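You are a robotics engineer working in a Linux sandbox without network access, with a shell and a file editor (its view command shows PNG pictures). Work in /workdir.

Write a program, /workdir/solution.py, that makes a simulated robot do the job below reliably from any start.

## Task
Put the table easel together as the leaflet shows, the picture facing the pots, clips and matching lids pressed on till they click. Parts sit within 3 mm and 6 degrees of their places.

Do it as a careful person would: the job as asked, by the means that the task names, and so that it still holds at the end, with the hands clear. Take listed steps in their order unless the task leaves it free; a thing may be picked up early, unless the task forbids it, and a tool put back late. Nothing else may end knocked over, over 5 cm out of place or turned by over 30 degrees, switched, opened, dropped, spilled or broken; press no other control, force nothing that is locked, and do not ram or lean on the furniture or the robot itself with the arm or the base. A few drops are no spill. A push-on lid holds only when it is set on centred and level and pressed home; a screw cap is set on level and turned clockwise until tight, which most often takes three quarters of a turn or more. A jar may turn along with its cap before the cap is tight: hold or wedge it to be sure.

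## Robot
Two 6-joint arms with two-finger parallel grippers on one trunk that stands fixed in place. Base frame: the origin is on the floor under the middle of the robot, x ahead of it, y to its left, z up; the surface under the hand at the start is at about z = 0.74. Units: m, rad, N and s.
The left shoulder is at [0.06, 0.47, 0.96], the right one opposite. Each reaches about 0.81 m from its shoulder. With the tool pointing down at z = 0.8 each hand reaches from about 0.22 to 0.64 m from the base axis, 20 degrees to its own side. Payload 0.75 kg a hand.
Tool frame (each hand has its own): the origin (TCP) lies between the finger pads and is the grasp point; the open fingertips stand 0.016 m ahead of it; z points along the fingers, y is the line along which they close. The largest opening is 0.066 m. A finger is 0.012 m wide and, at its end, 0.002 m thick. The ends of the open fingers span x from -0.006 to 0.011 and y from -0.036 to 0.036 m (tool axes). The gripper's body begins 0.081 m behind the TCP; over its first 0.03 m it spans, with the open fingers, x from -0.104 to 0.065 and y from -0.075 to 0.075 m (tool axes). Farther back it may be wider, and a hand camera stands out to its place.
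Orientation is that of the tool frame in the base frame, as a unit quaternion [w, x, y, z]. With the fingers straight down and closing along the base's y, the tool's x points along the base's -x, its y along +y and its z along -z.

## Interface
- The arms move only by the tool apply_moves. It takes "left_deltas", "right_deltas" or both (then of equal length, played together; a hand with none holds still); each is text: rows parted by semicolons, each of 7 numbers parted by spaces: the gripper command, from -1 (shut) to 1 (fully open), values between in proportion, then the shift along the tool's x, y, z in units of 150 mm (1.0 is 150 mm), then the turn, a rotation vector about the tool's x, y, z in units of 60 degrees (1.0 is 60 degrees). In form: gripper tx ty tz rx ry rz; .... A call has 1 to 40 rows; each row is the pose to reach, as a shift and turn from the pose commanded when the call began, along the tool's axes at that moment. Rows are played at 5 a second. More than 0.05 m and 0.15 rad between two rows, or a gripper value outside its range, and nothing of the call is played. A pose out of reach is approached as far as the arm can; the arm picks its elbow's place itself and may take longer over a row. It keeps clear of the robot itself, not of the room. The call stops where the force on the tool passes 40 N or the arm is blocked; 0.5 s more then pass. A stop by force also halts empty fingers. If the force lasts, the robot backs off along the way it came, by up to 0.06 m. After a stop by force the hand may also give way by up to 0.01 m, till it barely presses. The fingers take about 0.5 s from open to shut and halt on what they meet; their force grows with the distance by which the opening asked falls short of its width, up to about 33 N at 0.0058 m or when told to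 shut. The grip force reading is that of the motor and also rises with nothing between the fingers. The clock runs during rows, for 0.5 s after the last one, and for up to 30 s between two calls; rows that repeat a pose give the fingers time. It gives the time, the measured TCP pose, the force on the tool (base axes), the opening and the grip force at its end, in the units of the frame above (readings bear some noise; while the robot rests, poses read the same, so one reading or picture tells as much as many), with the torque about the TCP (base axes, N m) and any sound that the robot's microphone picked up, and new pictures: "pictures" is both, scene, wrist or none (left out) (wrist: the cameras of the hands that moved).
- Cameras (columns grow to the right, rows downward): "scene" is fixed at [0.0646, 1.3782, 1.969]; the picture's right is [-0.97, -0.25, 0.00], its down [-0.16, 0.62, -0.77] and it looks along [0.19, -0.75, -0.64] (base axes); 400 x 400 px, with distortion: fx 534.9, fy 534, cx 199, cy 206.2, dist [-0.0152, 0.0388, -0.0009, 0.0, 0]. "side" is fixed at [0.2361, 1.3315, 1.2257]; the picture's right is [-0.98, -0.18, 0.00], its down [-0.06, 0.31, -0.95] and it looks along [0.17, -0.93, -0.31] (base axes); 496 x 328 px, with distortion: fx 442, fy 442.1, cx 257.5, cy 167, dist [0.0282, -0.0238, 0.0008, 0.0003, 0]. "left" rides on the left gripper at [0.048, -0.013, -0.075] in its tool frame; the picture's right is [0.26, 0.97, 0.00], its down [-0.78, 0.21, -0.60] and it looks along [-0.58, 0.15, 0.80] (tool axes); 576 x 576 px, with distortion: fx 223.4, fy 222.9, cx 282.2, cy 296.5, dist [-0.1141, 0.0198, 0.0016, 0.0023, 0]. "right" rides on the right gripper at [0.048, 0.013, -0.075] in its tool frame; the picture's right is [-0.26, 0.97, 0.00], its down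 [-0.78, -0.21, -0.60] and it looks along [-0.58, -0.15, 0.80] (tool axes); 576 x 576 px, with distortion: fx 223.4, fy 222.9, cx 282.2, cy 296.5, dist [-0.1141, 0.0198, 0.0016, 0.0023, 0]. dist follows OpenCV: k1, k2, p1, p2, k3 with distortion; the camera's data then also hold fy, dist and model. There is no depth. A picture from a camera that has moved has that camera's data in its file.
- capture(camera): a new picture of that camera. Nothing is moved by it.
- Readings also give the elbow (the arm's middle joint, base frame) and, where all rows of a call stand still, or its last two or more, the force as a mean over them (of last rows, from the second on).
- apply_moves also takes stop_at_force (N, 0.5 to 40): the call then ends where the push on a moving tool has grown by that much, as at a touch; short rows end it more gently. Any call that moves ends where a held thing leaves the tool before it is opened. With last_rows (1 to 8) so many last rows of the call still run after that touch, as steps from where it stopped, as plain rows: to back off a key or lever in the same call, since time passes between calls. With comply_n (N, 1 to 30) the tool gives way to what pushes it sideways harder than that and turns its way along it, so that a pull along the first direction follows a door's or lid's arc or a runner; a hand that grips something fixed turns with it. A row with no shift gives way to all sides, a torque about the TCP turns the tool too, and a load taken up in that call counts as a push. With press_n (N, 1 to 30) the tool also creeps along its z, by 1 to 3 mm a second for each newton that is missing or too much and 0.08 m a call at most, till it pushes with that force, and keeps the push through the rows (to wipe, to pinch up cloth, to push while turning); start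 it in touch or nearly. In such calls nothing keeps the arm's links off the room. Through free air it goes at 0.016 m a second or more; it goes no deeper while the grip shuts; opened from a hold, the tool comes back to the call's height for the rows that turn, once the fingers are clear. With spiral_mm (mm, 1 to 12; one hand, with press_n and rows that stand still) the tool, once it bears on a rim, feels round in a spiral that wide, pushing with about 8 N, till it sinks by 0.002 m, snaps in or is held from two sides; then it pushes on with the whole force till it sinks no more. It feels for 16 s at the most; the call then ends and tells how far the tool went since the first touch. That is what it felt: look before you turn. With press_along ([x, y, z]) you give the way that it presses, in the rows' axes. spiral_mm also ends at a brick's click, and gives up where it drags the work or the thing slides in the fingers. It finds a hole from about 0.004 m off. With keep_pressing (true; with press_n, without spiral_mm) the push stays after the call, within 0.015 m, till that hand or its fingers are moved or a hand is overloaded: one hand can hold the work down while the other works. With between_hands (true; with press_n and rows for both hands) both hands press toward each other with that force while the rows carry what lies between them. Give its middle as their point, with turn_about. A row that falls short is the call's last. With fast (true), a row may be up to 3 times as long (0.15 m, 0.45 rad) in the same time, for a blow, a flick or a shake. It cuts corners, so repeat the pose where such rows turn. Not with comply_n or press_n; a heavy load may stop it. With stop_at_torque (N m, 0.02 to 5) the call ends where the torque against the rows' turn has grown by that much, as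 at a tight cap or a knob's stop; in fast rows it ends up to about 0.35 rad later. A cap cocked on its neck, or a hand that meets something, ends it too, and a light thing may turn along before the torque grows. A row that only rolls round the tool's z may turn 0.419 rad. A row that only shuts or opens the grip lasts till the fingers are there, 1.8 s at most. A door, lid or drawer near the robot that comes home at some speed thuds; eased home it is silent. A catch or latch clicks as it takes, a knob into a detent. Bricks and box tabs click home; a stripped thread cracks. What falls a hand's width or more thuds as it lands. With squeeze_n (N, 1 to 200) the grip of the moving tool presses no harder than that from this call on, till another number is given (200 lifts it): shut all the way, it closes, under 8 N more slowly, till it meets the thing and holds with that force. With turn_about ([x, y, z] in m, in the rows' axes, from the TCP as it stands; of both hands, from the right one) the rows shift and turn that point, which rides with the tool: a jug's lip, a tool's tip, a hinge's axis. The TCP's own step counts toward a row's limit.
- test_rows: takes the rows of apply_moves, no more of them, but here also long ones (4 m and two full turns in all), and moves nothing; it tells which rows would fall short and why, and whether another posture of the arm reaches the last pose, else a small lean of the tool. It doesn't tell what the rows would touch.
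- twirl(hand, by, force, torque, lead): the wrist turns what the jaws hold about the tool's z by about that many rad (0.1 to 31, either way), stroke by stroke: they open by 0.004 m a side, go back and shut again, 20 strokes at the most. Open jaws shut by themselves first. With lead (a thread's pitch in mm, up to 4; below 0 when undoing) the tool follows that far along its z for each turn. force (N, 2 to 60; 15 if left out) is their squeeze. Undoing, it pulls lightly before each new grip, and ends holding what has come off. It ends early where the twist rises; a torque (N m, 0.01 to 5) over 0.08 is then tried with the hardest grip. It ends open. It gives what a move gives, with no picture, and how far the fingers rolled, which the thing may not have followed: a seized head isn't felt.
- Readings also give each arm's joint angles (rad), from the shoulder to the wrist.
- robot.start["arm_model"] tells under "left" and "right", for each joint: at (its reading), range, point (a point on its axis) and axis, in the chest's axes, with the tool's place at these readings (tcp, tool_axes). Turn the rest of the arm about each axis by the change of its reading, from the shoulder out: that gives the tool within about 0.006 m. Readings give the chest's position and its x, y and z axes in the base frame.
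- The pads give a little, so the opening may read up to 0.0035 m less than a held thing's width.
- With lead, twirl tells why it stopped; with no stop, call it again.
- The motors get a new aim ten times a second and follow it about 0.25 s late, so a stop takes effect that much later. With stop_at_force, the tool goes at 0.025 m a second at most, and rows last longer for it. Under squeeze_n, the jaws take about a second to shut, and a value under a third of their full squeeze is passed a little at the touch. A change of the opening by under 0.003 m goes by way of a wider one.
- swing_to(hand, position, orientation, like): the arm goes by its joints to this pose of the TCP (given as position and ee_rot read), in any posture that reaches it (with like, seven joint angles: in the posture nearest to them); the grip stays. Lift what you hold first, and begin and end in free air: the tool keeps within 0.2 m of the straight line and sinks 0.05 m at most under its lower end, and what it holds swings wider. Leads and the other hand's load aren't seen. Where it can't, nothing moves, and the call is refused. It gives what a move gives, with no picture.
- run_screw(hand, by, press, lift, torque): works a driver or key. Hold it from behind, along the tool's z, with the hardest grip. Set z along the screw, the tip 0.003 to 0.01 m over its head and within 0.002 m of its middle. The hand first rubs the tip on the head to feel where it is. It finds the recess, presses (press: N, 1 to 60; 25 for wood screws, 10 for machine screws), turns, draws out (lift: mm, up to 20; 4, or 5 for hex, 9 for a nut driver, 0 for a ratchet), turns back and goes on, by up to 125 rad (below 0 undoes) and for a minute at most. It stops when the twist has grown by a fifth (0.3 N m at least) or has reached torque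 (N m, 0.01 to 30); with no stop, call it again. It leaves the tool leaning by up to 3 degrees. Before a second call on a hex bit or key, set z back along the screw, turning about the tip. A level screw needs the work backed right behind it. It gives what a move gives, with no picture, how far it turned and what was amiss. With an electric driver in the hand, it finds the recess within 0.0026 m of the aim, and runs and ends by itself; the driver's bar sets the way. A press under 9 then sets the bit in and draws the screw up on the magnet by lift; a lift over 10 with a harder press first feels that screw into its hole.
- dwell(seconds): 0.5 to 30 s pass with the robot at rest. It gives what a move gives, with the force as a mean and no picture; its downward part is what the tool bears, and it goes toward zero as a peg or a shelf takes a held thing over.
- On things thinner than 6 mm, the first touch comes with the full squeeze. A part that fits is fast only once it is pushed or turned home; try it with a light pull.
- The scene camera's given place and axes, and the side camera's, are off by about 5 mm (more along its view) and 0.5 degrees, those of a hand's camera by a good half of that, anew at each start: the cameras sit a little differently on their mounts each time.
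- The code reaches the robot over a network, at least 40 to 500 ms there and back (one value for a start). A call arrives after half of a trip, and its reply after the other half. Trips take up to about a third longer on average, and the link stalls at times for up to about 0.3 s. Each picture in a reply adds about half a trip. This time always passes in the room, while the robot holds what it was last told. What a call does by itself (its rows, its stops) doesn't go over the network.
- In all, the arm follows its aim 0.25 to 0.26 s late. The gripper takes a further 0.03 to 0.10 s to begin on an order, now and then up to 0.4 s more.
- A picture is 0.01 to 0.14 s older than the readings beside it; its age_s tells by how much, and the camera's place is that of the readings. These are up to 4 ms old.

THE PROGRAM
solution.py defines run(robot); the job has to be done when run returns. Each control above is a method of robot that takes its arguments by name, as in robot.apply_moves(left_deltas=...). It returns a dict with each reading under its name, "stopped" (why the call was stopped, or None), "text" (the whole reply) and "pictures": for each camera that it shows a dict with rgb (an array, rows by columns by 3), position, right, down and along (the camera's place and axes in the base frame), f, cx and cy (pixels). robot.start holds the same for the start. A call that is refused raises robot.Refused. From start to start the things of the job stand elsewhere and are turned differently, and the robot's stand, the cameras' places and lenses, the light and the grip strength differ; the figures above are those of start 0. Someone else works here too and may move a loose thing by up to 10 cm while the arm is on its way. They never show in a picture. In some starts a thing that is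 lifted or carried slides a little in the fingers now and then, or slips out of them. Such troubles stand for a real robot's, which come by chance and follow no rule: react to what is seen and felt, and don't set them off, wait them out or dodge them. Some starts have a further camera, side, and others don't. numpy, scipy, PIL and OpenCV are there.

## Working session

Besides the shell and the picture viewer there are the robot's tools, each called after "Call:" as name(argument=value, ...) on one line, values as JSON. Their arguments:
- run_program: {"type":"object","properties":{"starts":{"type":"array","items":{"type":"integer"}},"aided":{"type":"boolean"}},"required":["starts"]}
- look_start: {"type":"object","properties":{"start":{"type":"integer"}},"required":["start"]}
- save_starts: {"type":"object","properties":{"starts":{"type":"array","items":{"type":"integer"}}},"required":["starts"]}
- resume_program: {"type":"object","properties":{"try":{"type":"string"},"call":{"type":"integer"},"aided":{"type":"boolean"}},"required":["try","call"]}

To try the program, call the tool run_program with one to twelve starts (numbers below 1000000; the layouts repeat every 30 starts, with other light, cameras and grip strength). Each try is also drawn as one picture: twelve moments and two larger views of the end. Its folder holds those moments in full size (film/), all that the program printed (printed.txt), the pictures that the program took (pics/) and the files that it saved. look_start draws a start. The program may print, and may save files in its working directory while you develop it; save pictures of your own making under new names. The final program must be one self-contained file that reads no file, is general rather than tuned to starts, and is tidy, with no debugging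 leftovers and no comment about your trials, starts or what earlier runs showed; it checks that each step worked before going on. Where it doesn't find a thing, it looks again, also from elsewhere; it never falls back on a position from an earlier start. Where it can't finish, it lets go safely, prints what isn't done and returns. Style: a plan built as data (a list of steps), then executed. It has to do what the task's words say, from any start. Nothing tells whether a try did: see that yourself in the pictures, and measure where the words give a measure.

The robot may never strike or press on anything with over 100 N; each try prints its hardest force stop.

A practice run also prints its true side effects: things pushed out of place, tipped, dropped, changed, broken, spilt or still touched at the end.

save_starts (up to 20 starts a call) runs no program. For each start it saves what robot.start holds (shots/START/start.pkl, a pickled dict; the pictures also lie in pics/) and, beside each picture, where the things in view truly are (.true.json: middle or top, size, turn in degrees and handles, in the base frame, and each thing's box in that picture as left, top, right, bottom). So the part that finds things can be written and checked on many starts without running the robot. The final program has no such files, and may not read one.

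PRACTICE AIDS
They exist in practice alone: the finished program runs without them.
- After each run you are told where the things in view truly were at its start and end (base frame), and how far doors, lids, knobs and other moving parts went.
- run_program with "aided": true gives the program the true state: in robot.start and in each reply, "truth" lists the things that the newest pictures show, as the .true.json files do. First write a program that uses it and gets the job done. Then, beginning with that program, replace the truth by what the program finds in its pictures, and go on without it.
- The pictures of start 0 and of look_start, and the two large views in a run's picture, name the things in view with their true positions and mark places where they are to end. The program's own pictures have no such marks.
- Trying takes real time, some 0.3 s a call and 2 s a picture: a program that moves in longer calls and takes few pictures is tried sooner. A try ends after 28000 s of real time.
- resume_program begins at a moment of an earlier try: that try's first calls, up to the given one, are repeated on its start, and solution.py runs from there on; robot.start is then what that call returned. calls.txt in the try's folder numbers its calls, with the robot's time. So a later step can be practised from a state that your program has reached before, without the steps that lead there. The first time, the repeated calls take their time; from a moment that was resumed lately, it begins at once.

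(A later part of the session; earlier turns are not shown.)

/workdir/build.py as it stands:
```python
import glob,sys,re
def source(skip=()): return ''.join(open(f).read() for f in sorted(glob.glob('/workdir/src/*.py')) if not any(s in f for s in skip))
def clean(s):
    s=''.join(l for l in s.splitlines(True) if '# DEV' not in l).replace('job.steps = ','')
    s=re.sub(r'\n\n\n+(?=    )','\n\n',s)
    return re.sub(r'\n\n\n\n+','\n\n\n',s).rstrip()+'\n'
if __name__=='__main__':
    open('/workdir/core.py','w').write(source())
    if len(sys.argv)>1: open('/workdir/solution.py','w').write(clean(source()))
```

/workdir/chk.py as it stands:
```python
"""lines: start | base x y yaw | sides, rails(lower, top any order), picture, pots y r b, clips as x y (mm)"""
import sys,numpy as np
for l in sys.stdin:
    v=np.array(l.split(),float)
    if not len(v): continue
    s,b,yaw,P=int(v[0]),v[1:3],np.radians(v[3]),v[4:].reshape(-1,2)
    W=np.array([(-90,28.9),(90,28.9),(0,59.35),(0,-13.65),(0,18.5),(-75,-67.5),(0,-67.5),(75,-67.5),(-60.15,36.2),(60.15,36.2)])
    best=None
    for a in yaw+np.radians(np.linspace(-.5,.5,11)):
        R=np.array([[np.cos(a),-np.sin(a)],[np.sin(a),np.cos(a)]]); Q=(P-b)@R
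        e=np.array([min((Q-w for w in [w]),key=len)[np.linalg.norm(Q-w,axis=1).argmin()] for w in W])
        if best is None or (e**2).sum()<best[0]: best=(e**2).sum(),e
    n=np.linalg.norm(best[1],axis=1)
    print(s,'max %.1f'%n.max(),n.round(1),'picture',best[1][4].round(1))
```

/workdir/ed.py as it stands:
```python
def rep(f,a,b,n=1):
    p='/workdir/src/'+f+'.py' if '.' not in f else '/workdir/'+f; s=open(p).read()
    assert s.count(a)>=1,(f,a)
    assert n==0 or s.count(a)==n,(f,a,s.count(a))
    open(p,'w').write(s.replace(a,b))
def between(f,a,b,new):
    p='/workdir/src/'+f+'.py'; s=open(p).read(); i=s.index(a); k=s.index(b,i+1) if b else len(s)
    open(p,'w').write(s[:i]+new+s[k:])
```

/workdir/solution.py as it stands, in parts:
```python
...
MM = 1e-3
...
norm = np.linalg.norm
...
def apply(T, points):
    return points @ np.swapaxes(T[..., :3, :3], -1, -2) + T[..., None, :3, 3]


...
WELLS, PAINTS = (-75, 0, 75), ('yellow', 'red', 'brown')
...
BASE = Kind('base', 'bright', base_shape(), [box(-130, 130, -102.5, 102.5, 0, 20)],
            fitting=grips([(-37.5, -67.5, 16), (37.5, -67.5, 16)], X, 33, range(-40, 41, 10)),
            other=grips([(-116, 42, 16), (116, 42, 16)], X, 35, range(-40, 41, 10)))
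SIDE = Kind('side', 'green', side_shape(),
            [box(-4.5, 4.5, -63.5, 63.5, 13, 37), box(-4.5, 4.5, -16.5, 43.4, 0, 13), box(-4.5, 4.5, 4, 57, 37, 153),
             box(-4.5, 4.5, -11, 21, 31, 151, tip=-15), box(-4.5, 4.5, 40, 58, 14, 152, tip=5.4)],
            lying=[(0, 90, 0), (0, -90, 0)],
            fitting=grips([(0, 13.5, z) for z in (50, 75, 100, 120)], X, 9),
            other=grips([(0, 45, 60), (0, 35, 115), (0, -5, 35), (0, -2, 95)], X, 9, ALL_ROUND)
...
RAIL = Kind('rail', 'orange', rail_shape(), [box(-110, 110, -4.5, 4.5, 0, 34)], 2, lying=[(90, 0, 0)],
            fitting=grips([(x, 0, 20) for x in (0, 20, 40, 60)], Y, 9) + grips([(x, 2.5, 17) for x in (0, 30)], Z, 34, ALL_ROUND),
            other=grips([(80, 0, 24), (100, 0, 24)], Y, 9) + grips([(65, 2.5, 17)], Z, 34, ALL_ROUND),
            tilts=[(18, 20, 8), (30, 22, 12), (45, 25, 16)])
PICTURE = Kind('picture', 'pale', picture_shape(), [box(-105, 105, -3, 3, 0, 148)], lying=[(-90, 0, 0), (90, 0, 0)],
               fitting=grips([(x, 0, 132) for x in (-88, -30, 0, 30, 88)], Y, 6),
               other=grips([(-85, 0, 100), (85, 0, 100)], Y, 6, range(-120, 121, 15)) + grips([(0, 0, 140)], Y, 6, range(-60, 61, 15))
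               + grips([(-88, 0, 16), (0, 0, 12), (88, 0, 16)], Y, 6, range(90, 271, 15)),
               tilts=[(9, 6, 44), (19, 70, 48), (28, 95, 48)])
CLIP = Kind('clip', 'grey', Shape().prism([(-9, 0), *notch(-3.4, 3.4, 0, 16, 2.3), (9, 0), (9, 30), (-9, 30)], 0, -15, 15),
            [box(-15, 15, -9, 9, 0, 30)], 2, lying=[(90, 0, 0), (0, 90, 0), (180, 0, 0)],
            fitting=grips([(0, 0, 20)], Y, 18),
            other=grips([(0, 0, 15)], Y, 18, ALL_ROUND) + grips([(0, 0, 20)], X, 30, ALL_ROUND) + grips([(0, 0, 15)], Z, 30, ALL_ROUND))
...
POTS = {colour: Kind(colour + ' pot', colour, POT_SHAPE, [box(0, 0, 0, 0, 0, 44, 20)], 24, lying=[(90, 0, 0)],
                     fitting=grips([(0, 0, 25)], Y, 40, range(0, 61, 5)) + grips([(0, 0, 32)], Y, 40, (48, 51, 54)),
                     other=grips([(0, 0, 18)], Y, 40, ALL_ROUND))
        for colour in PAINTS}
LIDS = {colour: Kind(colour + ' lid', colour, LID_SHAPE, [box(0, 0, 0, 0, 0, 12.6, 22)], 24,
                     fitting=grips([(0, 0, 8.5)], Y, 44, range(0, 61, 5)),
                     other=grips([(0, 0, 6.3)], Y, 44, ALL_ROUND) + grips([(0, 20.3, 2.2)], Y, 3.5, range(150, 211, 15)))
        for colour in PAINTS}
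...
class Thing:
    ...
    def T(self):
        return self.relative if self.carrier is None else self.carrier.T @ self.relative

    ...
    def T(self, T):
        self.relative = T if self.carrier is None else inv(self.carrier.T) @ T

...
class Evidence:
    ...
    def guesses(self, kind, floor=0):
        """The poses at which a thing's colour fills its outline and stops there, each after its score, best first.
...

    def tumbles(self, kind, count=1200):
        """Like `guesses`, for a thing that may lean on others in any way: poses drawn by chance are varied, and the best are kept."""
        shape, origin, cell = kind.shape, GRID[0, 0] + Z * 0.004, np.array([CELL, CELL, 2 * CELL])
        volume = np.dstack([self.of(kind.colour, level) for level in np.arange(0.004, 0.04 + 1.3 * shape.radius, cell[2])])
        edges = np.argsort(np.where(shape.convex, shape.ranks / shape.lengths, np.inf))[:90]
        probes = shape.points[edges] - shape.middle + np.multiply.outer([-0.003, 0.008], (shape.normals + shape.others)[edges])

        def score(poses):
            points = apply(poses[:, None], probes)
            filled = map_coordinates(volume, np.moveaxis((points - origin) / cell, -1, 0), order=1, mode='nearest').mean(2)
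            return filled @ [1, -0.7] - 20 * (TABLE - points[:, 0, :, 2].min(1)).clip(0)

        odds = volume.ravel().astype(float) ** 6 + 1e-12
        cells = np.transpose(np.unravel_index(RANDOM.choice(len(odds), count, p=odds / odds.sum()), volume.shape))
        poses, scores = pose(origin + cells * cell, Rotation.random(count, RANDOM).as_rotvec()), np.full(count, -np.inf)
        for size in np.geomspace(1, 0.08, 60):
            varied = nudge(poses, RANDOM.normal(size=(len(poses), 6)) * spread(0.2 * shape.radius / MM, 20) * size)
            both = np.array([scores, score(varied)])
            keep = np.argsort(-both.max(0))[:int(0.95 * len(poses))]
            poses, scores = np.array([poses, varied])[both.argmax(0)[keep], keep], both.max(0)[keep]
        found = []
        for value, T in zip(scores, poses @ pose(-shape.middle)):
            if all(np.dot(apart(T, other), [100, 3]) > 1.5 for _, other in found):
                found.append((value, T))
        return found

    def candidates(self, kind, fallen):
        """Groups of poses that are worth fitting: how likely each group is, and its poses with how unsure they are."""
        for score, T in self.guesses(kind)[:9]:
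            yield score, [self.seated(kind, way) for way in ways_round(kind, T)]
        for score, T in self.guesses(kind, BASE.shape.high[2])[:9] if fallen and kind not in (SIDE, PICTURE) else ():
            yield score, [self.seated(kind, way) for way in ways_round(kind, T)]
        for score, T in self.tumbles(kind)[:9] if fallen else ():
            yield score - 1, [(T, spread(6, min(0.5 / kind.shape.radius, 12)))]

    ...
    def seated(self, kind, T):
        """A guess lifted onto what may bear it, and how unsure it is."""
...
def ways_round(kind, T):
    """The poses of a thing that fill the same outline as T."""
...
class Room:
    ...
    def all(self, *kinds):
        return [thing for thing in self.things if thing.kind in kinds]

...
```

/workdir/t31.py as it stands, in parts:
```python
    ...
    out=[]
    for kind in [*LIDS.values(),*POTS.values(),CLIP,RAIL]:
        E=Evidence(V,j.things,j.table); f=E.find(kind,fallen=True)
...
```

```bash
cd /workdir && export OMP_NUM_THREADS=1 OPENBLAS_NUM_THREADS=1 && python3 - <<'E'
from ed import *
rep('f_seek','''        for score, T in self.guesses(kind, BASE.shape.high[2])[:9] if fallen and kind not in (SIDE, PICTURE) else ():
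            yield score, [self.seated(kind, way) for way in ways_round(kind, T)]
''','''        for score, T in self.on_base(kind)[:4] if fallen and kind in (CLIP, *LIDS.values()) else ():
            yield score - 0.3, [self.seated(kind, way) for way in ways_round(kind, T)]
''')
rep('f_seek','''    def tumbles(self''','''    def on_base(self, kind):
        """Like `guesses`, for a low thing that lies on the base, but not at a well: the ring round it would pass for a lid."""
        wells = [apply(thing.T, np.array([x, -67.5, 0]) * MM)[0, :2] for thing in self.known if thing.kind is BASE for x in WELLS]
        return [(score, T) for score, T in self.guesses(kind, BASE.shape.high[2]) if all(norm(T[:2, 3] - well) > 0.025 for well in wells)]

    def tumbles(self''')
s=open('t31.py').read().replace("[*LIDS.values(),*POTS.values(),CLIP,RAIL]","[*LIDS.values(),CLIP]")
open('t31.py','w').write(s)
E
python3 build.py x && cp solution.py sol_070.py; (timeout 60 python3 -u t31.py empty > o1.txt 2>&1 && timeout 30 python3 -u t30.py 460 >> o1.txt 2>&1 & timeout 70 python3 -u t31.py full > o2.txt 2>&1; wait); cat o1.txt; echo; cat o2.txt; diff sol_066.py sol_070.py; awk 'length>150' solution.py | wc -l; python3 -m pyflakes solution.py 2>&1 | head
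```

```text
16 []
8 []
3 []
3 []
base [ 0.4256 -0.0896  0.7407] 0.9181597329684463
0 guess [(0.64, 3), (0.25, 404), (0.17, 72), (0.15, 161), (0.14, 159)]
   true fit 4 (np.float64(0.8715991585150857), np.int64(311)) []
   found (array([ 0.379, -0.057,  0.767]), array([-0.01,  0.  , -1.  ])) 5
12 guess [(0.6, 3), (0.32, 72), (0.31, 542), (0.31, 540), (0.31, 131), (0.27, 152), (0.19, 409), (0.14, 134)]
   true fit 3 (np.float64(0.9381235478008508), np.int64(214)) []
   found (array([ 0.379, -0.057,  0.767]), array([ 0.01, -0.  , -1.  ])) 3
24 guess [(0.67, 2), (0.18, 126), (0.17, 65)]
   true fit 4 (np.float64(0.9214644646379395), np.int64(334)) []
   found (array([ 0.379, -0.057,  0.767]), array([ 0.,  0., -1.])) 1
36 guess [(0.71, 3), (0.19, 136), (0.17, 65), (0.16, 155), (0.15, 154), (0.15, 406), (0.14, 492), (0.12, 136)]
   true fit 4 (np.float64(0.894539658177589), np.int64(345)) []
   found (array([ 0.38 , -0.057,  0.767]), array([-0.01, -0.  , -1.  ])) 5

3 []
8 []
3 []
12 [('yellow lid', [-0.075, -0.067, 0.016], (0.69, -0.15, 0.8, 46))]
3 []
8 []
12 []
3 []
317a318
>         self.by_wall = self.round & (self.widths < 0.01)  # the grips for which one finger goes into the thing
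413c414,415
<                      fitting=grips([(0, 0, 8.5)], Y, 44, range(0, 61, 5)), other=grips([(0, 0, 6.3)], Y, 44, ALL_ROUND))
---
>                      fitting=grips([(0, 0, 8.5)], Y, 44, range(0, 61, 5)),
>                      other=grips([(0, 0, 6.3)], Y, 44, ALL_ROUND) + grips([(0, 20.3, 2.2)], Y, 3.5, range(150, 211, 15)))
859,860c861,864
<     def guesses(self, kind):
<         """The poses at which a thing's colour fills its outline and stops there, each after its score, best first."""
---
>     def guesses(self, kind, floor=0):
>         """The poses at which a thing's colour fills its outline and stops there, each after its score, best first.
> 
>         The colour is looked for as if the thing lay on a floor at some height over the table."""
866c870
<             levels = {LEVELS[abs(LEVELS - share * height).argmin()] for share in (0.35, 0.75)}
---
>             levels = {LEVELS[abs(LEVELS - floor - share * height).argmin()] for share in (0.35, 0.75)}
873c877
<                 gap = np.min([distances(patch + Z * min(level, height), solid) for solid in Thing(kind, T).boxes()], 0)
---
>                 gap = np.min([distances(patch + Z * min(level - floor, height), solid) for solid in Thing(kind, T).boxes()], 0)
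884a889,893
>     def on_base(self, kind):
>         """Like `guesses`, for a low thing that lies on the base, but not at a well: the ring round it would pass for a lid."""
>         wells = [apply(thing.T, np.array([x, -67.5, 0]) * MM)[0, :2] for thing in self.known if thing.kind is BASE for x in WELLS]
>         return [(score, T) for score, T in self.guesses(kind, BASE.shape.high[2]) if all(norm(T[:2, 3] - well) > 0.025 for well in wells)]
> 
914a924,925
>         for score, T in self.on_base(kind)[:4] if fallen and kind in (CLIP, *LIDS.values()) else ():
>             yield score - 0.3, [self.seated(kind, way) for way in ways_round(kind, T)]
1343c1354,1355
<                 space = np.minimum(clearance(centres, radii, solids, 0.015), 3 * clearance(centres, radii, own[:9 * (k < 3)], 0.005))
---
>                 play = 3 * clearance(centres, radii, own[:9 * (k < 3)], 0.005) + kind.by_wall[grips][usable[1]]
>                 space = np.minimum(clearance(centres, radii, solids, 0.015), play)
2051c2063
<         effort = 12 * norm(pinches[:, :2], axis=1) + 6 * pinches[:, 2] + 0.6 * kind.grips[:, 2, 2]
---
>         effort = 12 * norm(pinches[:, :2], axis=1) + 6 * pinches[:, 2] + 0.6 * kind.grips[:, 2, 2] + kind.by_wall
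2073,2074c2085,2086
<     def on_table(self, thing, count, shun=()):
<         """Stations at free places, drawn by chance."""
---
>     def on_table(self, thing, count, shun=(), tip=0):
>         """Stations at free places, drawn by chance, at which the thing is tipped by some angle."""
2075a2088
>         poses = poses @ pose(-Z * apply(spin(X, tip), self.kind.shape.points)[:, 2].min(), X * tip) if tip else poses
2127a2141,2143
>                     if self.kind not in (SIDE, PICTURE, RAIL) and patience > 4:  # what has fallen over is righted a quarter turn at a time
>                         for tip in [tip for tip in (np.pi / 2, np.pi) if thing.T[2, 2] < np.cos(tip) + 0.5]:
>                             own += self.on_table(thing, 8, tip=tip)
0
python3.13: No module named pyflakes
```

```bash
cd /workdir && export OMP_NUM_THREADS=1 OPENBLAS_NUM_THREADS=1 && python3 - <<'E'
from ed import *
rep('f_seek','''        return [(score, T) for score, T in self.guesses(kind, BASE.shape.high[2]) if all(norm(T[:2, 3] - well) > 0.025 for well in wells)]
''','''        return [(score, T) for score, T in self.guesses(kind, BASE.shape.high[2])
                if score > 0.3 and all(norm(T[:2, 3] - well) > 0.025 for well in wells)]
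''')
E
python3 build.py x && cp solution.py sol_070.py && timeout 25 python3 -u t30.py 460 | grep found | head -2; python3 -c "import solution; print(solution.run)"; grep -n -E "^import|^from|open\(|pickle" solution.py
```

```text
   found (array([ 0.379, -0.057,  0.767]), array([-0.01,  0.  , -1.  ])) 4
   found (array([ 0.379, -0.057,  0.767]), array([ 0.01, -0.  , -1.  ])) 3
<function run at 0x7f7a58766980>
7:import copy
8:import itertools
9:from dataclasses import dataclass
11:import cv2
12:import numpy as np
13:from scipy.ndimage import gaussian_filter1d, map_coordinates
14:from scipy.sparse import csr_matrix
15:from scipy.sparse.csgraph import dijkstra
16:from scipy.spatial import cKDTree
17:from scipy.spatial.distance import cdist
18:from scipy.spatial.transform import Rotation
```

Call:
run_program(starts=[124,125,126,127,128,129,130,131,132,133])

```text
start 124: the program ran to its end; ended at 626 s after 400 calls; force stops 0; side effects: none; picture: runs/070_start124/film.png
truly, at the start (base frame, m): easel base middle [0.523, 0.04, 0.75], turned 3.0 degrees; green easel side middle [0.48, -0.25, 0.833], turned -93.0 degrees; green easel side middle [0.477, -0.32, 0.833], turned -93.0 degrees; orange cross rail middle [0.467, 0.303, 0.771], turned -88.0 degrees; orange cross rail middle [0.247, 0.215, 0.757], turned -88.0 degrees; picture board middle [0.519, 0.305, 0.828], turned -88.0 degrees; yellow paint pot middle [0.362, -0.306, 0.762], turned -34.0 degrees; red paint pot middle [0.32, -0.126, 0.762], turned -27.0 degrees; brown paint pot middle [0.613, -0.184, 0.762], turned 69.0 degrees; black picture clip middle [0.329, 0.315, 0.755], turned 55.0 degrees; black picture clip middle [0.577, 0.299, 0.755], turned 179.0 degrees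; yellow pot lid middle [0.634, -0.319, 0.746], turned -61.0 degrees; red pot lid middle [0.465, -0.132, 0.746], turned -145.0 degrees; brown pot lid middle [0.271, -0.229, 0.746], turned 66.0 degrees; slotted rest middle [0.467, 0.303, 0.753], turned -88.0 degrees; slotted block middle [0.489, -0.285, 0.755], turned -93.0 degrees
truly, at the end (base frame, m): easel base middle [0.459, 0.035, 0.75], turned -27.0 degrees; green easel side middle [0.392, 0.102, 0.823], turned -27.0 degrees; green easel side middle [0.552, 0.021, 0.823], turned -27.0 degrees; orange cross rail middle [0.453, 0.024, 0.779], turned 153.0 degrees; orange cross rail middle [0.485, 0.089, 0.895], turned -27.0 degrees; picture board middle [0.467, 0.053, 0.856], turned -27.0 degrees; yellow paint pot middle [0.362, 0.01, 0.768], turned 47.0 degrees; red paint pot middle [0.428, -0.024, 0.768], turned -70.0 degrees; brown paint pot middle [0.496, -0.058, 0.768], turned 74.0 degrees; black picture clip middle [0.528, 0.041, 0.922], turned 153.0 degrees; black picture clip middle [0.421, 0.096, 0.922], turned 153.0 degrees; yellow pot lid middle [0.362, 0.01, 0.789], turned 32.0 degrees; red pot lid middle [0.428, -0.024, 0.789], turned 171.0 degrees; brown pot lid middle [0.496, -0.058, 0.789], turned 40.0 degrees; slotted rest middle [0.467, 0.303, 0.753], turned -87.0 degrees; slotted block middle [0.489, -0.285, 0.755], turned -93.0 degrees
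The easel is put together.

start 125: the program ran to its end; ended at 771 s after 403 calls; force stops 0; side effects: none; picture: runs/070_start125/film.png
truly, at the start (base frame, m): easel base middle [0.37, 0.073, 0.75], turned -102.0 degrees; green easel side middle [0.442, -0.203, 0.833], turned -89.0 degrees; green easel side middle [0.444, -0.273, 0.833], turned -89.0 degrees; orange cross rail middle [0.354, 0.383, 0.757], turned 97.0 degrees; orange cross rail middle [0.613, 0.156, 0.757], turned 88.0 degrees; picture board middle [0.511, 0.368, 0.828], turned -75.0 degrees; yellow paint pot middle [0.552, 0.057, 0.762], turned -102.0 degrees; red paint pot middle [0.31, -0.13, 0.762], turned -25.0 degrees; brown paint pot middle [0.244, -0.147, 0.762], turned -77.0 degrees; black picture clip middle [0.294, 0.276, 0.755], turned -42.0 degrees; black picture clip middle [0.259, 0.409, 0.755], turned 54.0 degrees; yellow pot lid middle [0.363, -0.358, 0.746], turned 120.0 degrees; red pot lid middle [0.394, -0.471, 0.746], turned -138.0 degrees; brown pot lid middle [0.275, -0.23, 0.746], turned -124.0 degrees; slotted block middle [0.454, -0.237, 0.755], turned -89.0 degrees; slotted rest middle [0.461, 0.354, 0.753], turned -75.0 degrees
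truly, at the end (base frame, m): easel base middle [0.369, 0.047, 0.75], turned -53.0 degrees; green easel side middle [0.339, 0.137, 0.823], turned -53.0 degrees; green easel side middle [0.446, -0.008, 0.823], turned -53.0 degrees; orange cross rail middle [0.417, 0.083, 0.895], turned -53.0 degrees; orange cross rail middle [0.359, 0.039, 0.779], turned 127.0 degrees; picture board middle [0.383, 0.06, 0.856], turned -53.0 degrees; yellow paint pot middle [0.271, 0.067, 0.768], turned 54.0 degrees; red paint pot middle [0.316, 0.007, 0.768], turned 41.0 degrees; brown paint pot middle [0.36, -0.053, 0.768], turned -128.0 degrees; black picture clip middle [0.433, 0.022, 0.922], turned -53.0 degrees; black picture clip middle [0.362, 0.118, 0.922], turned -53.0 degrees; yellow pot lid middle [0.271, 0.067, 0.789], turned -175.0 degrees; red pot lid middle [0.316, 0.007, 0.789], turned -12.0 degrees; brown pot lid middle [0.36, -0.053, 0.789], turned -179.0 degrees; slotted rest middle [0.46, 0.354, 0.753], turned -75.0 degrees; slotted block middle [0.453, -0.238, 0.755], turned -89.0 degrees
The easel is put together.

start 126: the program ran to its end; ended at 909 s after 448 calls; force stops 0; side effects: none; picture: runs/070_start126/film.png
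truly, at the start (base frame, m): easel base middle [0.525, -0.004, 0.75], turned -180.0 degrees; green easel side middle [0.48, -0.225, 0.833], turned -114.0 degrees; green easel side middle [0.451, -0.289, 0.833], turned -114.0 degrees; orange cross rail middle [0.556, 0.264, 0.771], turned -107.0 degrees; orange cross rail middle [0.329, 0.301, 0.757], turned -83.0 degrees; picture board middle [0.605, 0.249, 0.828], turned -107.0 degrees; yellow paint pot middle [0.457, -0.533, 0.762], turned -121.0 degrees; red paint pot middle [0.628, -0.206, 0.762], turned -25.0 degrees; brown paint pot middle [0.651, -0.271, 0.762], turned 1.0 degrees; black picture clip middle [0.432, 0.239, 0.755], turned -61.0 degrees; black picture clip middle [0.316, 0.097, 0.755], turned 106.0 degrees; yellow pot lid middle [0.341, -0.328, 0.746], turned -168.0 degrees; red pot lid middle [0.325, -0.415, 0.746], turned 141.0 degrees; brown pot lid middle [0.325, -0.106, 0.746], turned 35.0 degrees; slotted block middle [0.476, -0.261, 0.755], turned -114.0 degrees
truly, at the end (base frame, m): easel base middle [0.411, 0.029, 0.75], turned -58.0 degrees; green easel side middle [0.389, 0.121, 0.823], turned -58.0 degrees; green easel side middle [0.483, -0.033, 0.823], turned -58.0 degrees; orange cross rail middle [0.4, 0.022, 0.779], turned 122.0 degrees; orange cross rail middle [0.462, 0.06, 0.895], turned 122.0 degrees; picture board middle [0.426, 0.04, 0.856], turned -58.0 degrees; yellow paint pot middle [0.314, 0.057, 0.768], turned -30.0 degrees; red paint pot middle [0.354, -0.006, 0.768], turned 27.0 degrees; brown paint pot middle [0.393, -0.07, 0.768], turned 31.0 degrees; black picture clip middle [0.41, 0.1, 0.922], turned -58.0 degrees; black picture clip middle [0.473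, -0.002, 0.922], turned 122.0 degrees; yellow pot lid middle [0.314, 0.057, 0.789], turned -121.0 degrees; red pot lid middle [0.354, -0.006, 0.789], turned -110.0 degrees; brown pot lid middle [0.393, -0.07, 0.789], turned 112.0 degrees; slotted block middle [0.476, -0.261, 0.755], turned -114.0 degrees; slotted rest middle [0.549, 0.266, 0.753], turned -106.0 degrees
the yellow pot is not in its place
The easel is put together.

start 127: the program ran to its end; ended at 743 s after 434 calls; force stops 0; side effects: none; picture: runs/070_start127/film.png
truly, at the start (base frame, m): easel base middle [0.569, -0.005, 0.75], turned 179.0 degrees; green easel side middle [0.497, -0.254, 0.833], turned -86.0 degrees; green easel side middle [0.502, -0.324, 0.833], turned -86.0 degrees; orange cross rail middle [0.38, 0.323, 0.757], turned 122.0 degrees; orange cross rail middle [0.717, 0.314, 0.757], turned 82.0 degrees; picture board middle [0.637, 0.256, 0.828], turned -111.0 degrees; yellow paint pot middle [0.387, -0.186, 0.762], turned -105.0 degrees; red paint pot middle [0.358, -0.057, 0.762], turned 43.0 degrees; brown paint pot middle [0.302, -0.366, 0.762], turned 86.0 degrees; black picture clip middle [0.299, 0.028, 0.755], turned -127.0 degrees; black picture clip middle [0.36, 0.136, 0.755], turned 37.0 degrees; yellow pot lid middle [0.607, -0.475, 0.746], turned 48.0 degrees; red pot lid middle [0.536, -0.449, 0.746], turned 86.0 degrees; brown pot lid middle [0.5, -0.524, 0.746], turned -4.0 degrees; slotted block middle [0.51, -0.289, 0.755], turned -86.0 degrees
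truly, at the end (base frame, m): easel base middle [0.486, 0.025, 0.75], turned -36.0 degrees; green easel side middle [0.43, 0.101, 0.823], turned -35.0 degrees; green easel side middle [0.576, -0.004, 0.823], turned -35.0 degrees; orange cross rail middle [0.52, 0.074, 0.895], turned 144.0 degrees; orange cross rail middle [0.479, 0.014, 0.779], turned -36.0 degrees; picture board middle [0.497, 0.04, 0.856], turned -36.0 degrees; yellow paint pot middle [0.386, 0.013, 0.768], turned -48.0 degrees; red paint pot middle [0.447, -0.03, 0.768], turned -24.0 degrees; brown paint pot middle [0.507, -0.074, 0.768], turned 3.0 degrees; black picture clip middle [0.556, 0.02, 0.922], turned -36.0 degrees; black picture clip middle [0.459, 0.09, 0.922], turned -35.0 degrees; yellow pot lid middle [0.386, 0.013, 0.789], turned 150.0 degrees; red pot lid middle [0.447, -0.03, 0.789], turned 79.0 degrees; brown pot lid middle [0.507, -0.074, 0.789], turned 5.0 degrees; slotted block middle [0.51, -0.289, 0.755], turned -86.0 degrees
The easel is put together.

start 128: the program ran to its end; ended at 749 s after 412 calls; force stops 0; side effects: none; picture: runs/070_start128/film.png
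truly, at the start (base frame, m): easel base middle [0.503, -0.022, 0.75], turned -94.0 degrees; green easel side middle [0.527, -0.252, 0.833], turned -116.0 degrees; green easel side middle [0.496, -0.315, 0.833], turned -116.0 degrees; orange cross rail middle [0.34, 0.259, 0.757], turned -82.0 degrees; orange cross rail middle [0.428, 0.312, 0.771], turned -77.0 degrees; picture board middle [0.53, 0.336, 0.828], turned -77.0 degrees; yellow paint pot middle [0.362, -0.28, 0.762], turned 96.0 degrees; red paint pot middle [0.662, -0.154, 0.762], turned 62.0 degrees; brown paint pot middle [0.654, -0.291, 0.762], turned -90.0 degrees; black picture clip middle [0.321, 0.04, 0.755], turned -25.0 degrees; black picture clip middle [0.302, 0.104, 0.755], turned -137.0 degrees; yellow pot lid middle [0.333, -0.043, 0.746], turned -120.0 degrees; red pot lid middle [0.346, -0.124, 0.746], turned -173.0 degrees; brown pot lid middle [0.327, -0.377, 0.746], turned 101.0 degrees; slotted block middle [0.521, -0.289, 0.755], turned -116.0 degrees
truly, at the end (base frame, m): easel base middle [0.464, 0.031, 0.75], turned -37.0 degrees; green easel side middle [0.41, 0.109, 0.823], turned -37.0 degrees; green easel side middle [0.554, 0.001, 0.823], turned -37.0 degrees; orange cross rail middle [0.457, 0.021, 0.779], turned 143.0 degrees; orange cross rail middle [0.5, 0.079, 0.895], turned 143.0 degrees; picture board middle [0.475, 0.047, 0.856], turned -37.0 degrees; yellow paint pot middle [0.363, 0.023, 0.768], turned 167.0 degrees; red paint pot middle [0.424, -0.022, 0.768], turned 68.0 degrees; brown paint pot middle [0.484, -0.067, 0.768], turned -94.0 degrees; black picture clip middle [0.534, 0.025, 0.922], turned -37.0 degrees; black picture clip middle [0.438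, 0.097, 0.922], turned 142.0 degrees; yellow pot lid middle [0.363, 0.023, 0.789], turned -64.0 degrees; red pot lid middle [0.424, -0.022, 0.789], turned 120.0 degrees; brown pot lid middle [0.484, -0.067, 0.789], turned 62.0 degrees; slotted rest middle [0.481, 0.324, 0.753], turned -77.0 degrees; slotted block middle [0.521, -0.289, 0.755], turned -116.0 degrees
the brown pot is not in its place
The easel is put together.

start 129: the program ran to its end; ended at 775 s after 385 calls; force stops 0; side effects: none; picture: runs/070_start129/film.png
truly, at the start (base frame, m): easel base middle [0.49, 0.068, 0.75], turned -92.0 degrees; green easel side middle [0.495, -0.194, 0.833], turned -89.0 degrees; green easel side middle [0.496, -0.264, 0.833], turned -89.0 degrees; orange cross rail middle [0.58, 0.332, 0.757], turned 93.0 degrees; orange cross rail middle [0.342, 0.237, 0.757], turned -178.0 degrees; picture board middle [0.491, 0.356, 0.828], turned -91.0 degrees; yellow paint pot middle [0.342, -0.187, 0.762], turned 105.0 degrees; red paint pot middle [0.4, -0.114, 0.762], turned 42.0 degrees; brown paint pot middle [0.712, -0.231, 0.762], turned -128.0 degrees; black picture clip middle [0.302, 0.305, 0.755], turned -55.0 degrees; black picture clip middle [0.317, 0.076, 0.755], turned 92.0 degrees; yellow pot lid middle [0.262, -0.194, 0.746], turned 99.0 degrees; red pot lid middle [0.287, -0.028, 0.746], turned 168.0 degrees; brown pot lid middle [0.515, -0.365, 0.746], turned 29.0 degrees; slotted rest middle [0.439, 0.357, 0.753], turned -91.0 degrees; slotted block middle [0.507, -0.228, 0.755], turned -89.0 degrees
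truly, at the end (base frame, m): easel base middle [0.49, 0.023, 0.75], turned -23.0 degrees; green easel side middle [0.419, 0.085, 0.823], turned -23.0 degrees; green easel side middle [0.584, 0.014, 0.823], turned -23.0 degrees; orange cross rail middle [0.485, 0.011, 0.779], turned -23.0 degrees; orange cross rail middle [0.513, 0.078, 0.895], turned -23.0 degrees; picture board middle [0.498, 0.04, 0.856], turned -23.0 degrees; yellow paint pot middle [0.395, -0.009, 0.768], turned 171.0 degrees; red paint pot middle [0.464, -0.039, 0.768], turned 11.0 degrees; brown paint pot middle [0.533, -0.068, 0.768], turned -50.0 degrees; black picture clip middle [0.56, 0.033, 0.922], turned 157.0 degrees; black picture clip middle [0.45, 0.08, 0.922], turned -24.0 degrees; yellow pot lid middle [0.395, -0.009, 0.789], turned 150.0 degrees; red pot lid middle [0.464, -0.039, 0.789], turned 114.0 degrees; brown pot lid middle [0.533, -0.068, 0.789], turned 36.0 degrees; slotted rest middle [0.439, 0.357, 0.753], turned -91.0 degrees; slotted block middle [0.506, -0.229, 0.755], turned -89.0 degrees
The easel is put together.

start 130: the program ran to its end; ended at 793 s after 434 calls; force stops 0; side effects: none; picture: runs/070_start130/film.png
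truly, at the start (base frame, m): easel base middle [0.52, 0.076, 0.75], turned 176.0 degrees; green easel side middle [0.58, -0.178, 0.833], turned -87.0 degrees; green easel side middle [0.583, -0.248, 0.833], turned -87.0 degrees; orange cross rail middle [0.63, 0.313, 0.757], turned -122.0 degrees; orange cross rail middle [0.296, 0.241, 0.757], turned -89.0 degrees; picture board middle [0.585, 0.363, 0.828], turned -104.0 degrees; yellow paint pot middle [0.344, -0.245, 0.762], turned -146.0 degrees; red paint pot middle [0.689, -0.084, 0.762], turned -3.0 degrees; brown paint pot middle [0.476, -0.319, 0.762], turned -81.0 degrees; black picture clip middle [0.409, 0.377, 0.755], turned 127.0 degrees; black picture clip middle [0.361, 0.467, 0.755], turned 5.0 degrees; yellow pot lid middle [0.442, -0.148, 0.746], turned -120.0 degrees; red pot lid middle [0.459, -0.224, 0.746], turned 15.0 degrees; brown pot lid middle [0.352, -0.159, 0.746], turned 90.0 degrees; slotted rest middle [0.534, 0.375, 0.753], turned -104.0 degrees; slotted block middle [0.592, -0.212, 0.755], turned -87.0 degrees
truly, at the end (base frame, m): easel base middle [0.441, 0.044, 0.75], turned -47.0 degrees; green easel side middle [0.401, 0.13, 0.823], turned -47.0 degrees; green easel side middle [0.525, -0.001, 0.823], turned -47.0 degrees; orange cross rail middle [0.432, 0.035, 0.779], turned 133.0 degrees; orange cross rail middle [0.485, 0.085, 0.895], turned 133.0 degrees; picture board middle [0.456, 0.057, 0.856], turned -47.0 degrees; yellow paint pot middle [0.34, 0.053, 0.768], turned -58.0 degrees; red paint pot middle [0.391, -0.002, 0.768], turned 101.0 degrees; brown paint pot middle [0.443, -0.057, 0.768], turned -94.0 degrees; black picture clip middle [0.51, 0.026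, 0.922], turned 133.0 degrees; black picture clip middle [0.427, 0.113, 0.922], turned -46.0 degrees; yellow pot lid middle [0.34, 0.053, 0.789], turned -77.0 degrees; red pot lid middle [0.391, -0.002, 0.789], turned 102.0 degrees; brown pot lid middle [0.443, -0.057, 0.789], turned 27.0 degrees; slotted rest middle [0.534, 0.375, 0.753], turned -104.0 degrees
the yellow pot is not in its place
The easel is put together.

start 131: the program ran to its end; ended at 785 s after 432 calls; force stops 0; side effects: none; picture: runs/070_start131/film.png
truly, at the start (base frame, m): easel base middle [0.525, 0.072, 0.75], turned 24.0 degrees; green easel side middle [0.485, -0.152, 0.833], turned -103.0 degrees; green easel side middle [0.469, -0.22, 0.833], turned -103.0 degrees; orange cross rail middle [0.509, 0.497, 0.757], turned 31.0 degrees; orange cross rail middle [0.338, 0.168, 0.757], turned 93.0 degrees; picture board middle [0.631, 0.362, 0.828], turned -110.0 degrees; yellow paint pot middle [0.621, -0.144, 0.762], turned 118.0 degrees; red paint pot middle [0.325, -0.126, 0.762], turned 105.0 degrees; brown paint pot middle [0.487, -0.382, 0.762], turned 167.0 degrees; black picture clip middle [0.435, 0.271, 0.755], turned 79.0 degrees; black picture clip middle [0.333, 0.4, 0.755], turned -121.0 degrees; yellow pot lid middle [0.315, -0.004, 0.746], turned -12.0 degrees; red pot lid middle [0.363, -0.219, 0.746], turned 87.0 degrees; brown pot lid middle [0.327, -0.302, 0.746], turned -173.0 degrees; slotted block middle [0.488, -0.189, 0.755], turned -103.0 degrees; slotted rest middle [0.583, 0.38, 0.753], turned -110.0 degrees
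truly, at the end (base frame, m): easel base middle [0.388, 0.053, 0.75], turned 3.0 degrees; green easel side middle [0.476, 0.088, 0.823], turned 4.0 degrees; green easel side middle [0.297, 0.077, 0.823], turned 4.0 degrees; orange cross rail middle [0.385, 0.112, 0.895], turned 3.0 degrees; orange cross rail middle [0.389, 0.039, 0.779], turned -177.0 degrees; picture board middle [0.388, 0.072, 0.856], turned 3.0 degrees; yellow paint pot middle [0.317, -0.019, 0.768], turned 147.0 degrees; red paint pot middle [0.393, -0.014, 0.768], turned 60.0 degrees; brown paint pot middle [0.467, -0.01, 0.768], turned 143.0 degrees; black picture clip middle [0.328, 0.086, 0.922], turned 4.0 degrees; black picture clip middle [0.447, 0.093, 0.922], turned -177.0 degrees; yellow pot lid middle [0.317, -0.019, 0.789], turned -53.0 degrees; red pot lid middle [0.393, -0.014, 0.789], turned 71.0 degrees; brown pot lid middle [0.467, -0.01, 0.789], turned 161.0 degrees; slotted rest middle [0.58, 0.381, 0.753], turned -110.0 degrees; slotted block middle [0.487, -0.189, 0.755], turned -104.0 degrees
the right arm was held up: stopped in row 10 (right hand): the held thing left the tool; the commanded pose is now the measured one
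the brown pot has slipped out
The easel is put together.

start 132: the program ran to its end; ended at 914 s after 460 calls; force stops 0; side effects: none; picture: runs/070_start132/film.png
truly, at the start (base frame, m): easel base middle [0.515, -0.002, 0.75], turned 1.0 degrees; green easel side middle [0.395, -0.197, 0.833], turned -57.0 degrees; green easel side middle [0.433, -0.256, 0.833], turned -57.0 degrees; orange cross rail middle [0.469, 0.313, 0.771], turned -95.0 degrees; orange cross rail middle [0.316, 0.129, 0.757], turned 107.0 degrees; picture board middle [0.521, 0.308, 0.828], turned -95.0 degrees; yellow paint pot middle [0.477, -0.372, 0.762], turned -55.0 degrees; red paint pot middle [0.603, -0.22, 0.762], turned -134.0 degrees; brown paint pot middle [0.281, -0.274, 0.762], turned -153.0 degrees; black picture clip middle [0.315, 0.468, 0.755], turned -114.0 degrees; black picture clip middle [0.614, 0.345, 0.755], turned 90.0 degrees; yellow pot lid middle [0.279, -0.164, 0.746], turned 139.0 degrees; red pot lid middle [0.291, -0.056, 0.746], turned 50.0 degrees; brown pot lid middle [0.374, -0.373, 0.746], turned -154.0 degrees; slotted rest middle [0.469, 0.313, 0.753], turned -95.0 degrees; slotted block middle [0.424, -0.22, 0.755], turned -57.0 degrees
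truly, at the end (base frame, m): easel base middle [0.339, -0.003, 0.75], turned 0.0 degrees; green easel side middle [0.429, 0.026, 0.823], turned 0.0 degrees; green easel side middle [0.249, 0.027, 0.823], turned 0.0 degrees; orange cross rail middle [0.339, -0.016, 0.779], turned 180.0 degrees; orange cross rail middle [0.339, 0.057, 0.895], turned 180.0 degrees; picture board middle [0.339, 0.016, 0.856], turned 0.0 degrees; yellow paint pot middle [0.264, -0.069, 0.768], turned -101.0 degrees; red paint pot middle [0.339, -0.07, 0.768], turned -122.0 degrees; brown paint pot middle [0.414, -0.07, 0.768], turned -136.0 degrees; black picture clip middle [0.279, 0.034, 0.922], turned 0.0 degrees; black picture clip middle [0.399, 0.034, 0.922], turned -1.0 degrees; yellow pot lid middle [0.264, -0.069, 0.789], turned 64.0 degrees; red pot lid middle [0.339, -0.07, 0.789], turned -9.0 degrees; brown pot lid middle [0.414, -0.07, 0.789], turned -137.0 degrees; slotted rest middle [0.469, 0.313, 0.753], turned -95.0 degrees; slotted block middle [0.423, -0.221, 0.755], turned -57.0 degrees
the brown lid is not in its place
The easel is put together.

start 133: the program ran to its end; ended at 716 s after 432 calls; force stops 0; side effects: none; picture: runs/070_start133/film.png
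truly, at the start (base frame, m): easel base middle [0.467, -0.096, 0.75], turned -89.0 degrees; green easel side middle [0.517, -0.312, 0.833], turned -65.0 degrees; green easel side middle [0.547, -0.376, 0.833], turned -65.0 degrees; orange cross rail middle [0.626, 0.196, 0.757], turned -76.0 degrees; orange cross rail middle [0.385, 0.38, 0.757], turned 10.0 degrees; picture board middle [0.508, 0.162, 0.828], turned -80.0 degrees; yellow paint pot middle [0.248, -0.242, 0.762], turned 0.0 degrees; red paint pot middle [0.635, -0.149, 0.762], turned 160.0 degrees; brown paint pot middle [0.356, -0.376, 0.762], turned 176.0 degrees; black picture clip middle [0.3, 0.302, 0.755], turned 125.0 degrees; black picture clip middle [0.269, 0.162, 0.755], turned 131.0 degrees; yellow pot lid middle [0.3, -0.173, 0.746], turned -129.0 degrees; red pot lid middle [0.279, -0.324, 0.746], turned 107.0 degrees; brown pot lid middle [0.246, -0.449, 0.746], turned -34.0 degrees; slotted block middle [0.542, -0.339, 0.755], turned -65.0 degrees; slotted rest middle [0.456, 0.152, 0.753], turned -80.0 degrees
truly, at the end (base frame, m): easel base middle [0.375, -0.058, 0.75], turned -39.0 degrees; green easel side middle [0.323, 0.022, 0.823], turned -39.0 degrees; green easel side middle [0.463, -0.091, 0.823], turned -39.0 degrees; orange cross rail middle [0.366, -0.068, 0.779], turned -39.0 degrees; orange cross rail middle [0.412, -0.011, 0.895], turned 141.0 degrees; picture board middle [0.386, -0.042, 0.856], turned -39.0 degrees; yellow paint pot middle [0.274, -0.063, 0.768], turned 47.0 degrees; red paint pot middle [0.333, -0.11, 0.768], turned 164.0 degrees; brown paint pot middle [0.391, -0.157, 0.768], turned 174.0 degrees; black picture clip middle [0.444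, -0.066, 0.922], turned 140.0 degrees; black picture clip middle [0.35, 0.009, 0.922], turned 141.0 degrees; yellow pot lid middle [0.274, -0.063, 0.789], turned -40.0 degrees; red pot lid middle [0.333, -0.11, 0.789], turned 38.0 degrees; brown pot lid middle [0.391, -0.157, 0.789], turned -73.0 degrees; slotted block middle [0.541, -0.34, 0.755], turned -65.0 degrees
the clip is not in its place
The easel is put together.
```

```bash
cd /workdir && export OMP_NUM_THREADS=1 OPENBLAS_NUM_THREADS=1 && cmp solution.py sol_070.py && cmp solution.py runs/070_start124/solution.py && python3 chk.py <<'E'
124 459 35 -27 392 102 552 21 453 24 485 89 467 53 362 10 428 -24 496 -58 528 41 421 96
125 369 47 -53 339 137 446 -8 417 83 359 39 383 60 271 67 316 7 360 -53 433 22 362 118
126 411 29 -58 389 121 483 -33 400 22 462 60 426 40 314 57 354 -6 393 -70 410 100 473 -2
127 486 25 -36 430 101 576 -4 520 74 479 14 497 40 386 13 447 -30 507 -74 556 20 459 90
128 464 31 -37 410 109 554 1 457 21 500 79 475 47 363 23 424 -22 484 -67 534 25 438 97
129 490 23 -23 419 85 584 14 485 11 513 78 498 40 395 -9 464 -39 533 -68 560 33 450 80
130 441 44 -47 401 130 525 -1 432 35 485 85 456 57 340 53 391 -2 443 -57 510 26 427 113
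131 388 53 3 476 88 297 77 385 112 389 39 388 72 317 -19 393 -14 467 -10 328 86 447 93
132 339 -3 0 429 26 249 27 339 -16 339 57 339 16 264 -69 339 -70 414 -70 279 34 399 34
133 375 -58 -39 323 22 463 -91 366 -68 412 -11 386 -42 274 -63 333 -110 391 -157 444 -66 350 9
E
python3 -c "
import cv2,numpy as np,glob
ims=[]
for s in range(124,134):
    im=cv2.imread(sorted(glob.glob('runs/070_start%d/film/11_*.png'%s))[0]); h=im.shape[0]
    im=cv2.resize(im[int(.12*h):int(.88*h),int(.12*h):int(.88*h)],(400,400),interpolation=cv2.INTER_CUBIC); cv2.putText(im,str(s),(5,25),0,.9,(0,255,255),2); ims.append(im)
cv2.imwrite('v/end070.png',np.vstack([np.hstack(ims[:5]),np.hstack(ims[5:])]))"; sed -n 1,6p solution.py; grep -n -i -E "start [0-9]|trial|debug|TODO|earlier run" solution.py
```

```text
124 max 1.7 [0.7 0.9 1.3 1.2 1.5 1.5 1.4 1.2 1.7 1.3] picture [-1.   1.2]
125 max 2.1 [1.  0.3 0.7 0.9 2.1 1.  1.1 0.5 1.2 1.8] picture [-2.   0.5]
126 max 1.5 [0.7 0.6 0.5 0.6 1.5 0.4 0.6 0.3 0.8 1.2] picture [-1.5  0. ]
127 max 1.0 [0.4 0.1 0.9 1.  0.2 0.8 0.3 0.8 1.  0.6] picture [0.2 0.1]
128 max 1.5 [1.1 1.1 0.7 1.5 1.2 1.1 1.1 1.2 1.  1.2] picture [-0.8  0.9]
129 max 1.0 [0.3 0.2 0.6 0.7 0.7 0.7 0.6 0.9 1.  0.6] picture [0.7 0.3]
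130 max 1.8 [0.8 1.6 0.8 1.  1.6 0.7 0.8 0.2 0.9 1.8] picture [0.8 1.3]
131 max 2.2 [0.6 1.  0.5 0.4 1.2 0.3 1.2 0.2 2.2 1.1] picture [1.1 0.5]
132 max 1.3 [0.8 0.4 0.7 0.7 0.5 1.3 0.6 0.8 0.6 1. ] picture [-0.1  0.5]
133 max 1.7 [1.2 0.8 0.7 0.8 1.7 0.8 0.7 0.7 1.3 1.5] picture [-1.4  0.9]
"""Puts the table easel together.

The hand cameras find every part by fitting its known shape to colours and edges. The arms are calibrated
against the easel's base, the base is turned to where both arms reach it, and each part is then picked up,
lined up over its place under both hand cameras, pressed home and checked.
"""
```

View /workdir/v/end070.png

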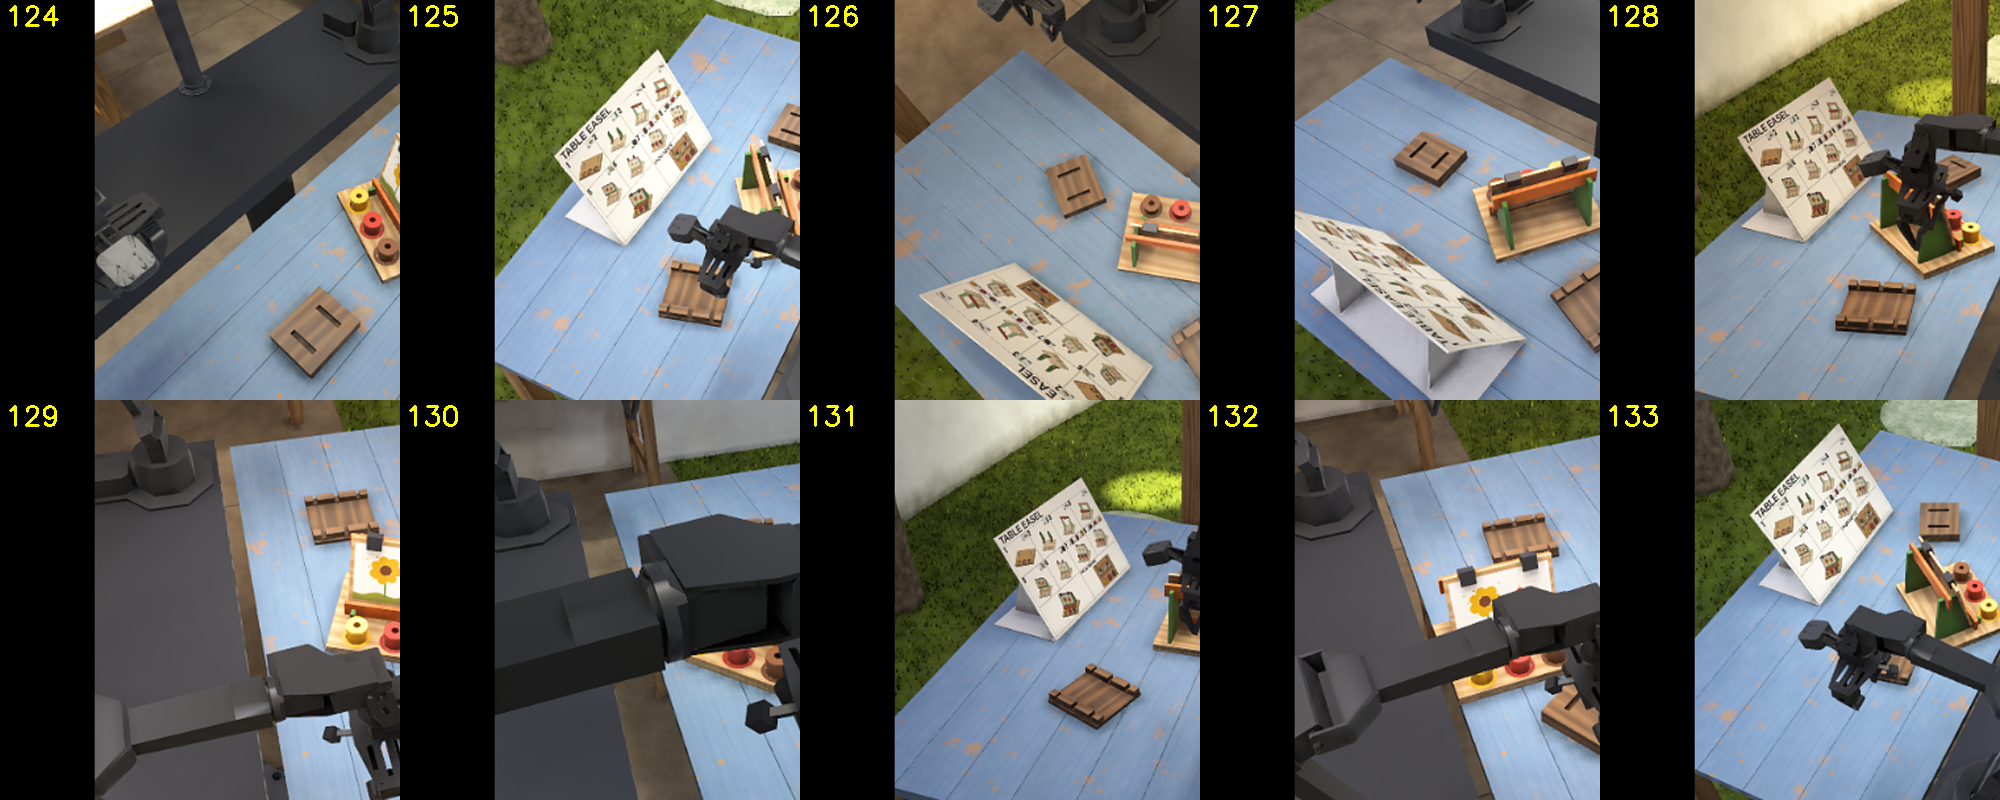

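```bash
cd /workdir && python3 -c "
import cv2,numpy as np,glob
ims=[]
for s in range(124,134):
    fs=sorted(glob.glob('runs/070_start%d/pics/*.png'%s))[-7:]
    def sc(f):
        h=cv2.cvtColor(cv2.imread(f),cv2.COLOR_BGR2HSV).astype(int)
        y=((h[...,0]>19)&(h[...,0]<30)&(h[...,1]>150)).sum(); r=(((h[...,0]<4)|(h[...,0]>174))&(h[...,1]>130)).sum()
        return np.sqrt(y*r)
    im=cv2.resize(cv2.imread(max(fs,key=sc)),(400,400),interpolation=cv2.INTER_AREA); cv2.putText(im,str(s),(5,390),0,.9,(0,255,255),2); ims.append(im)
cv2.imwrite('v/end070b.png',np.vstack([np.hstack(ims[:5]),np.hstack(ims[5:])]))"
```

```text
(no output)
```

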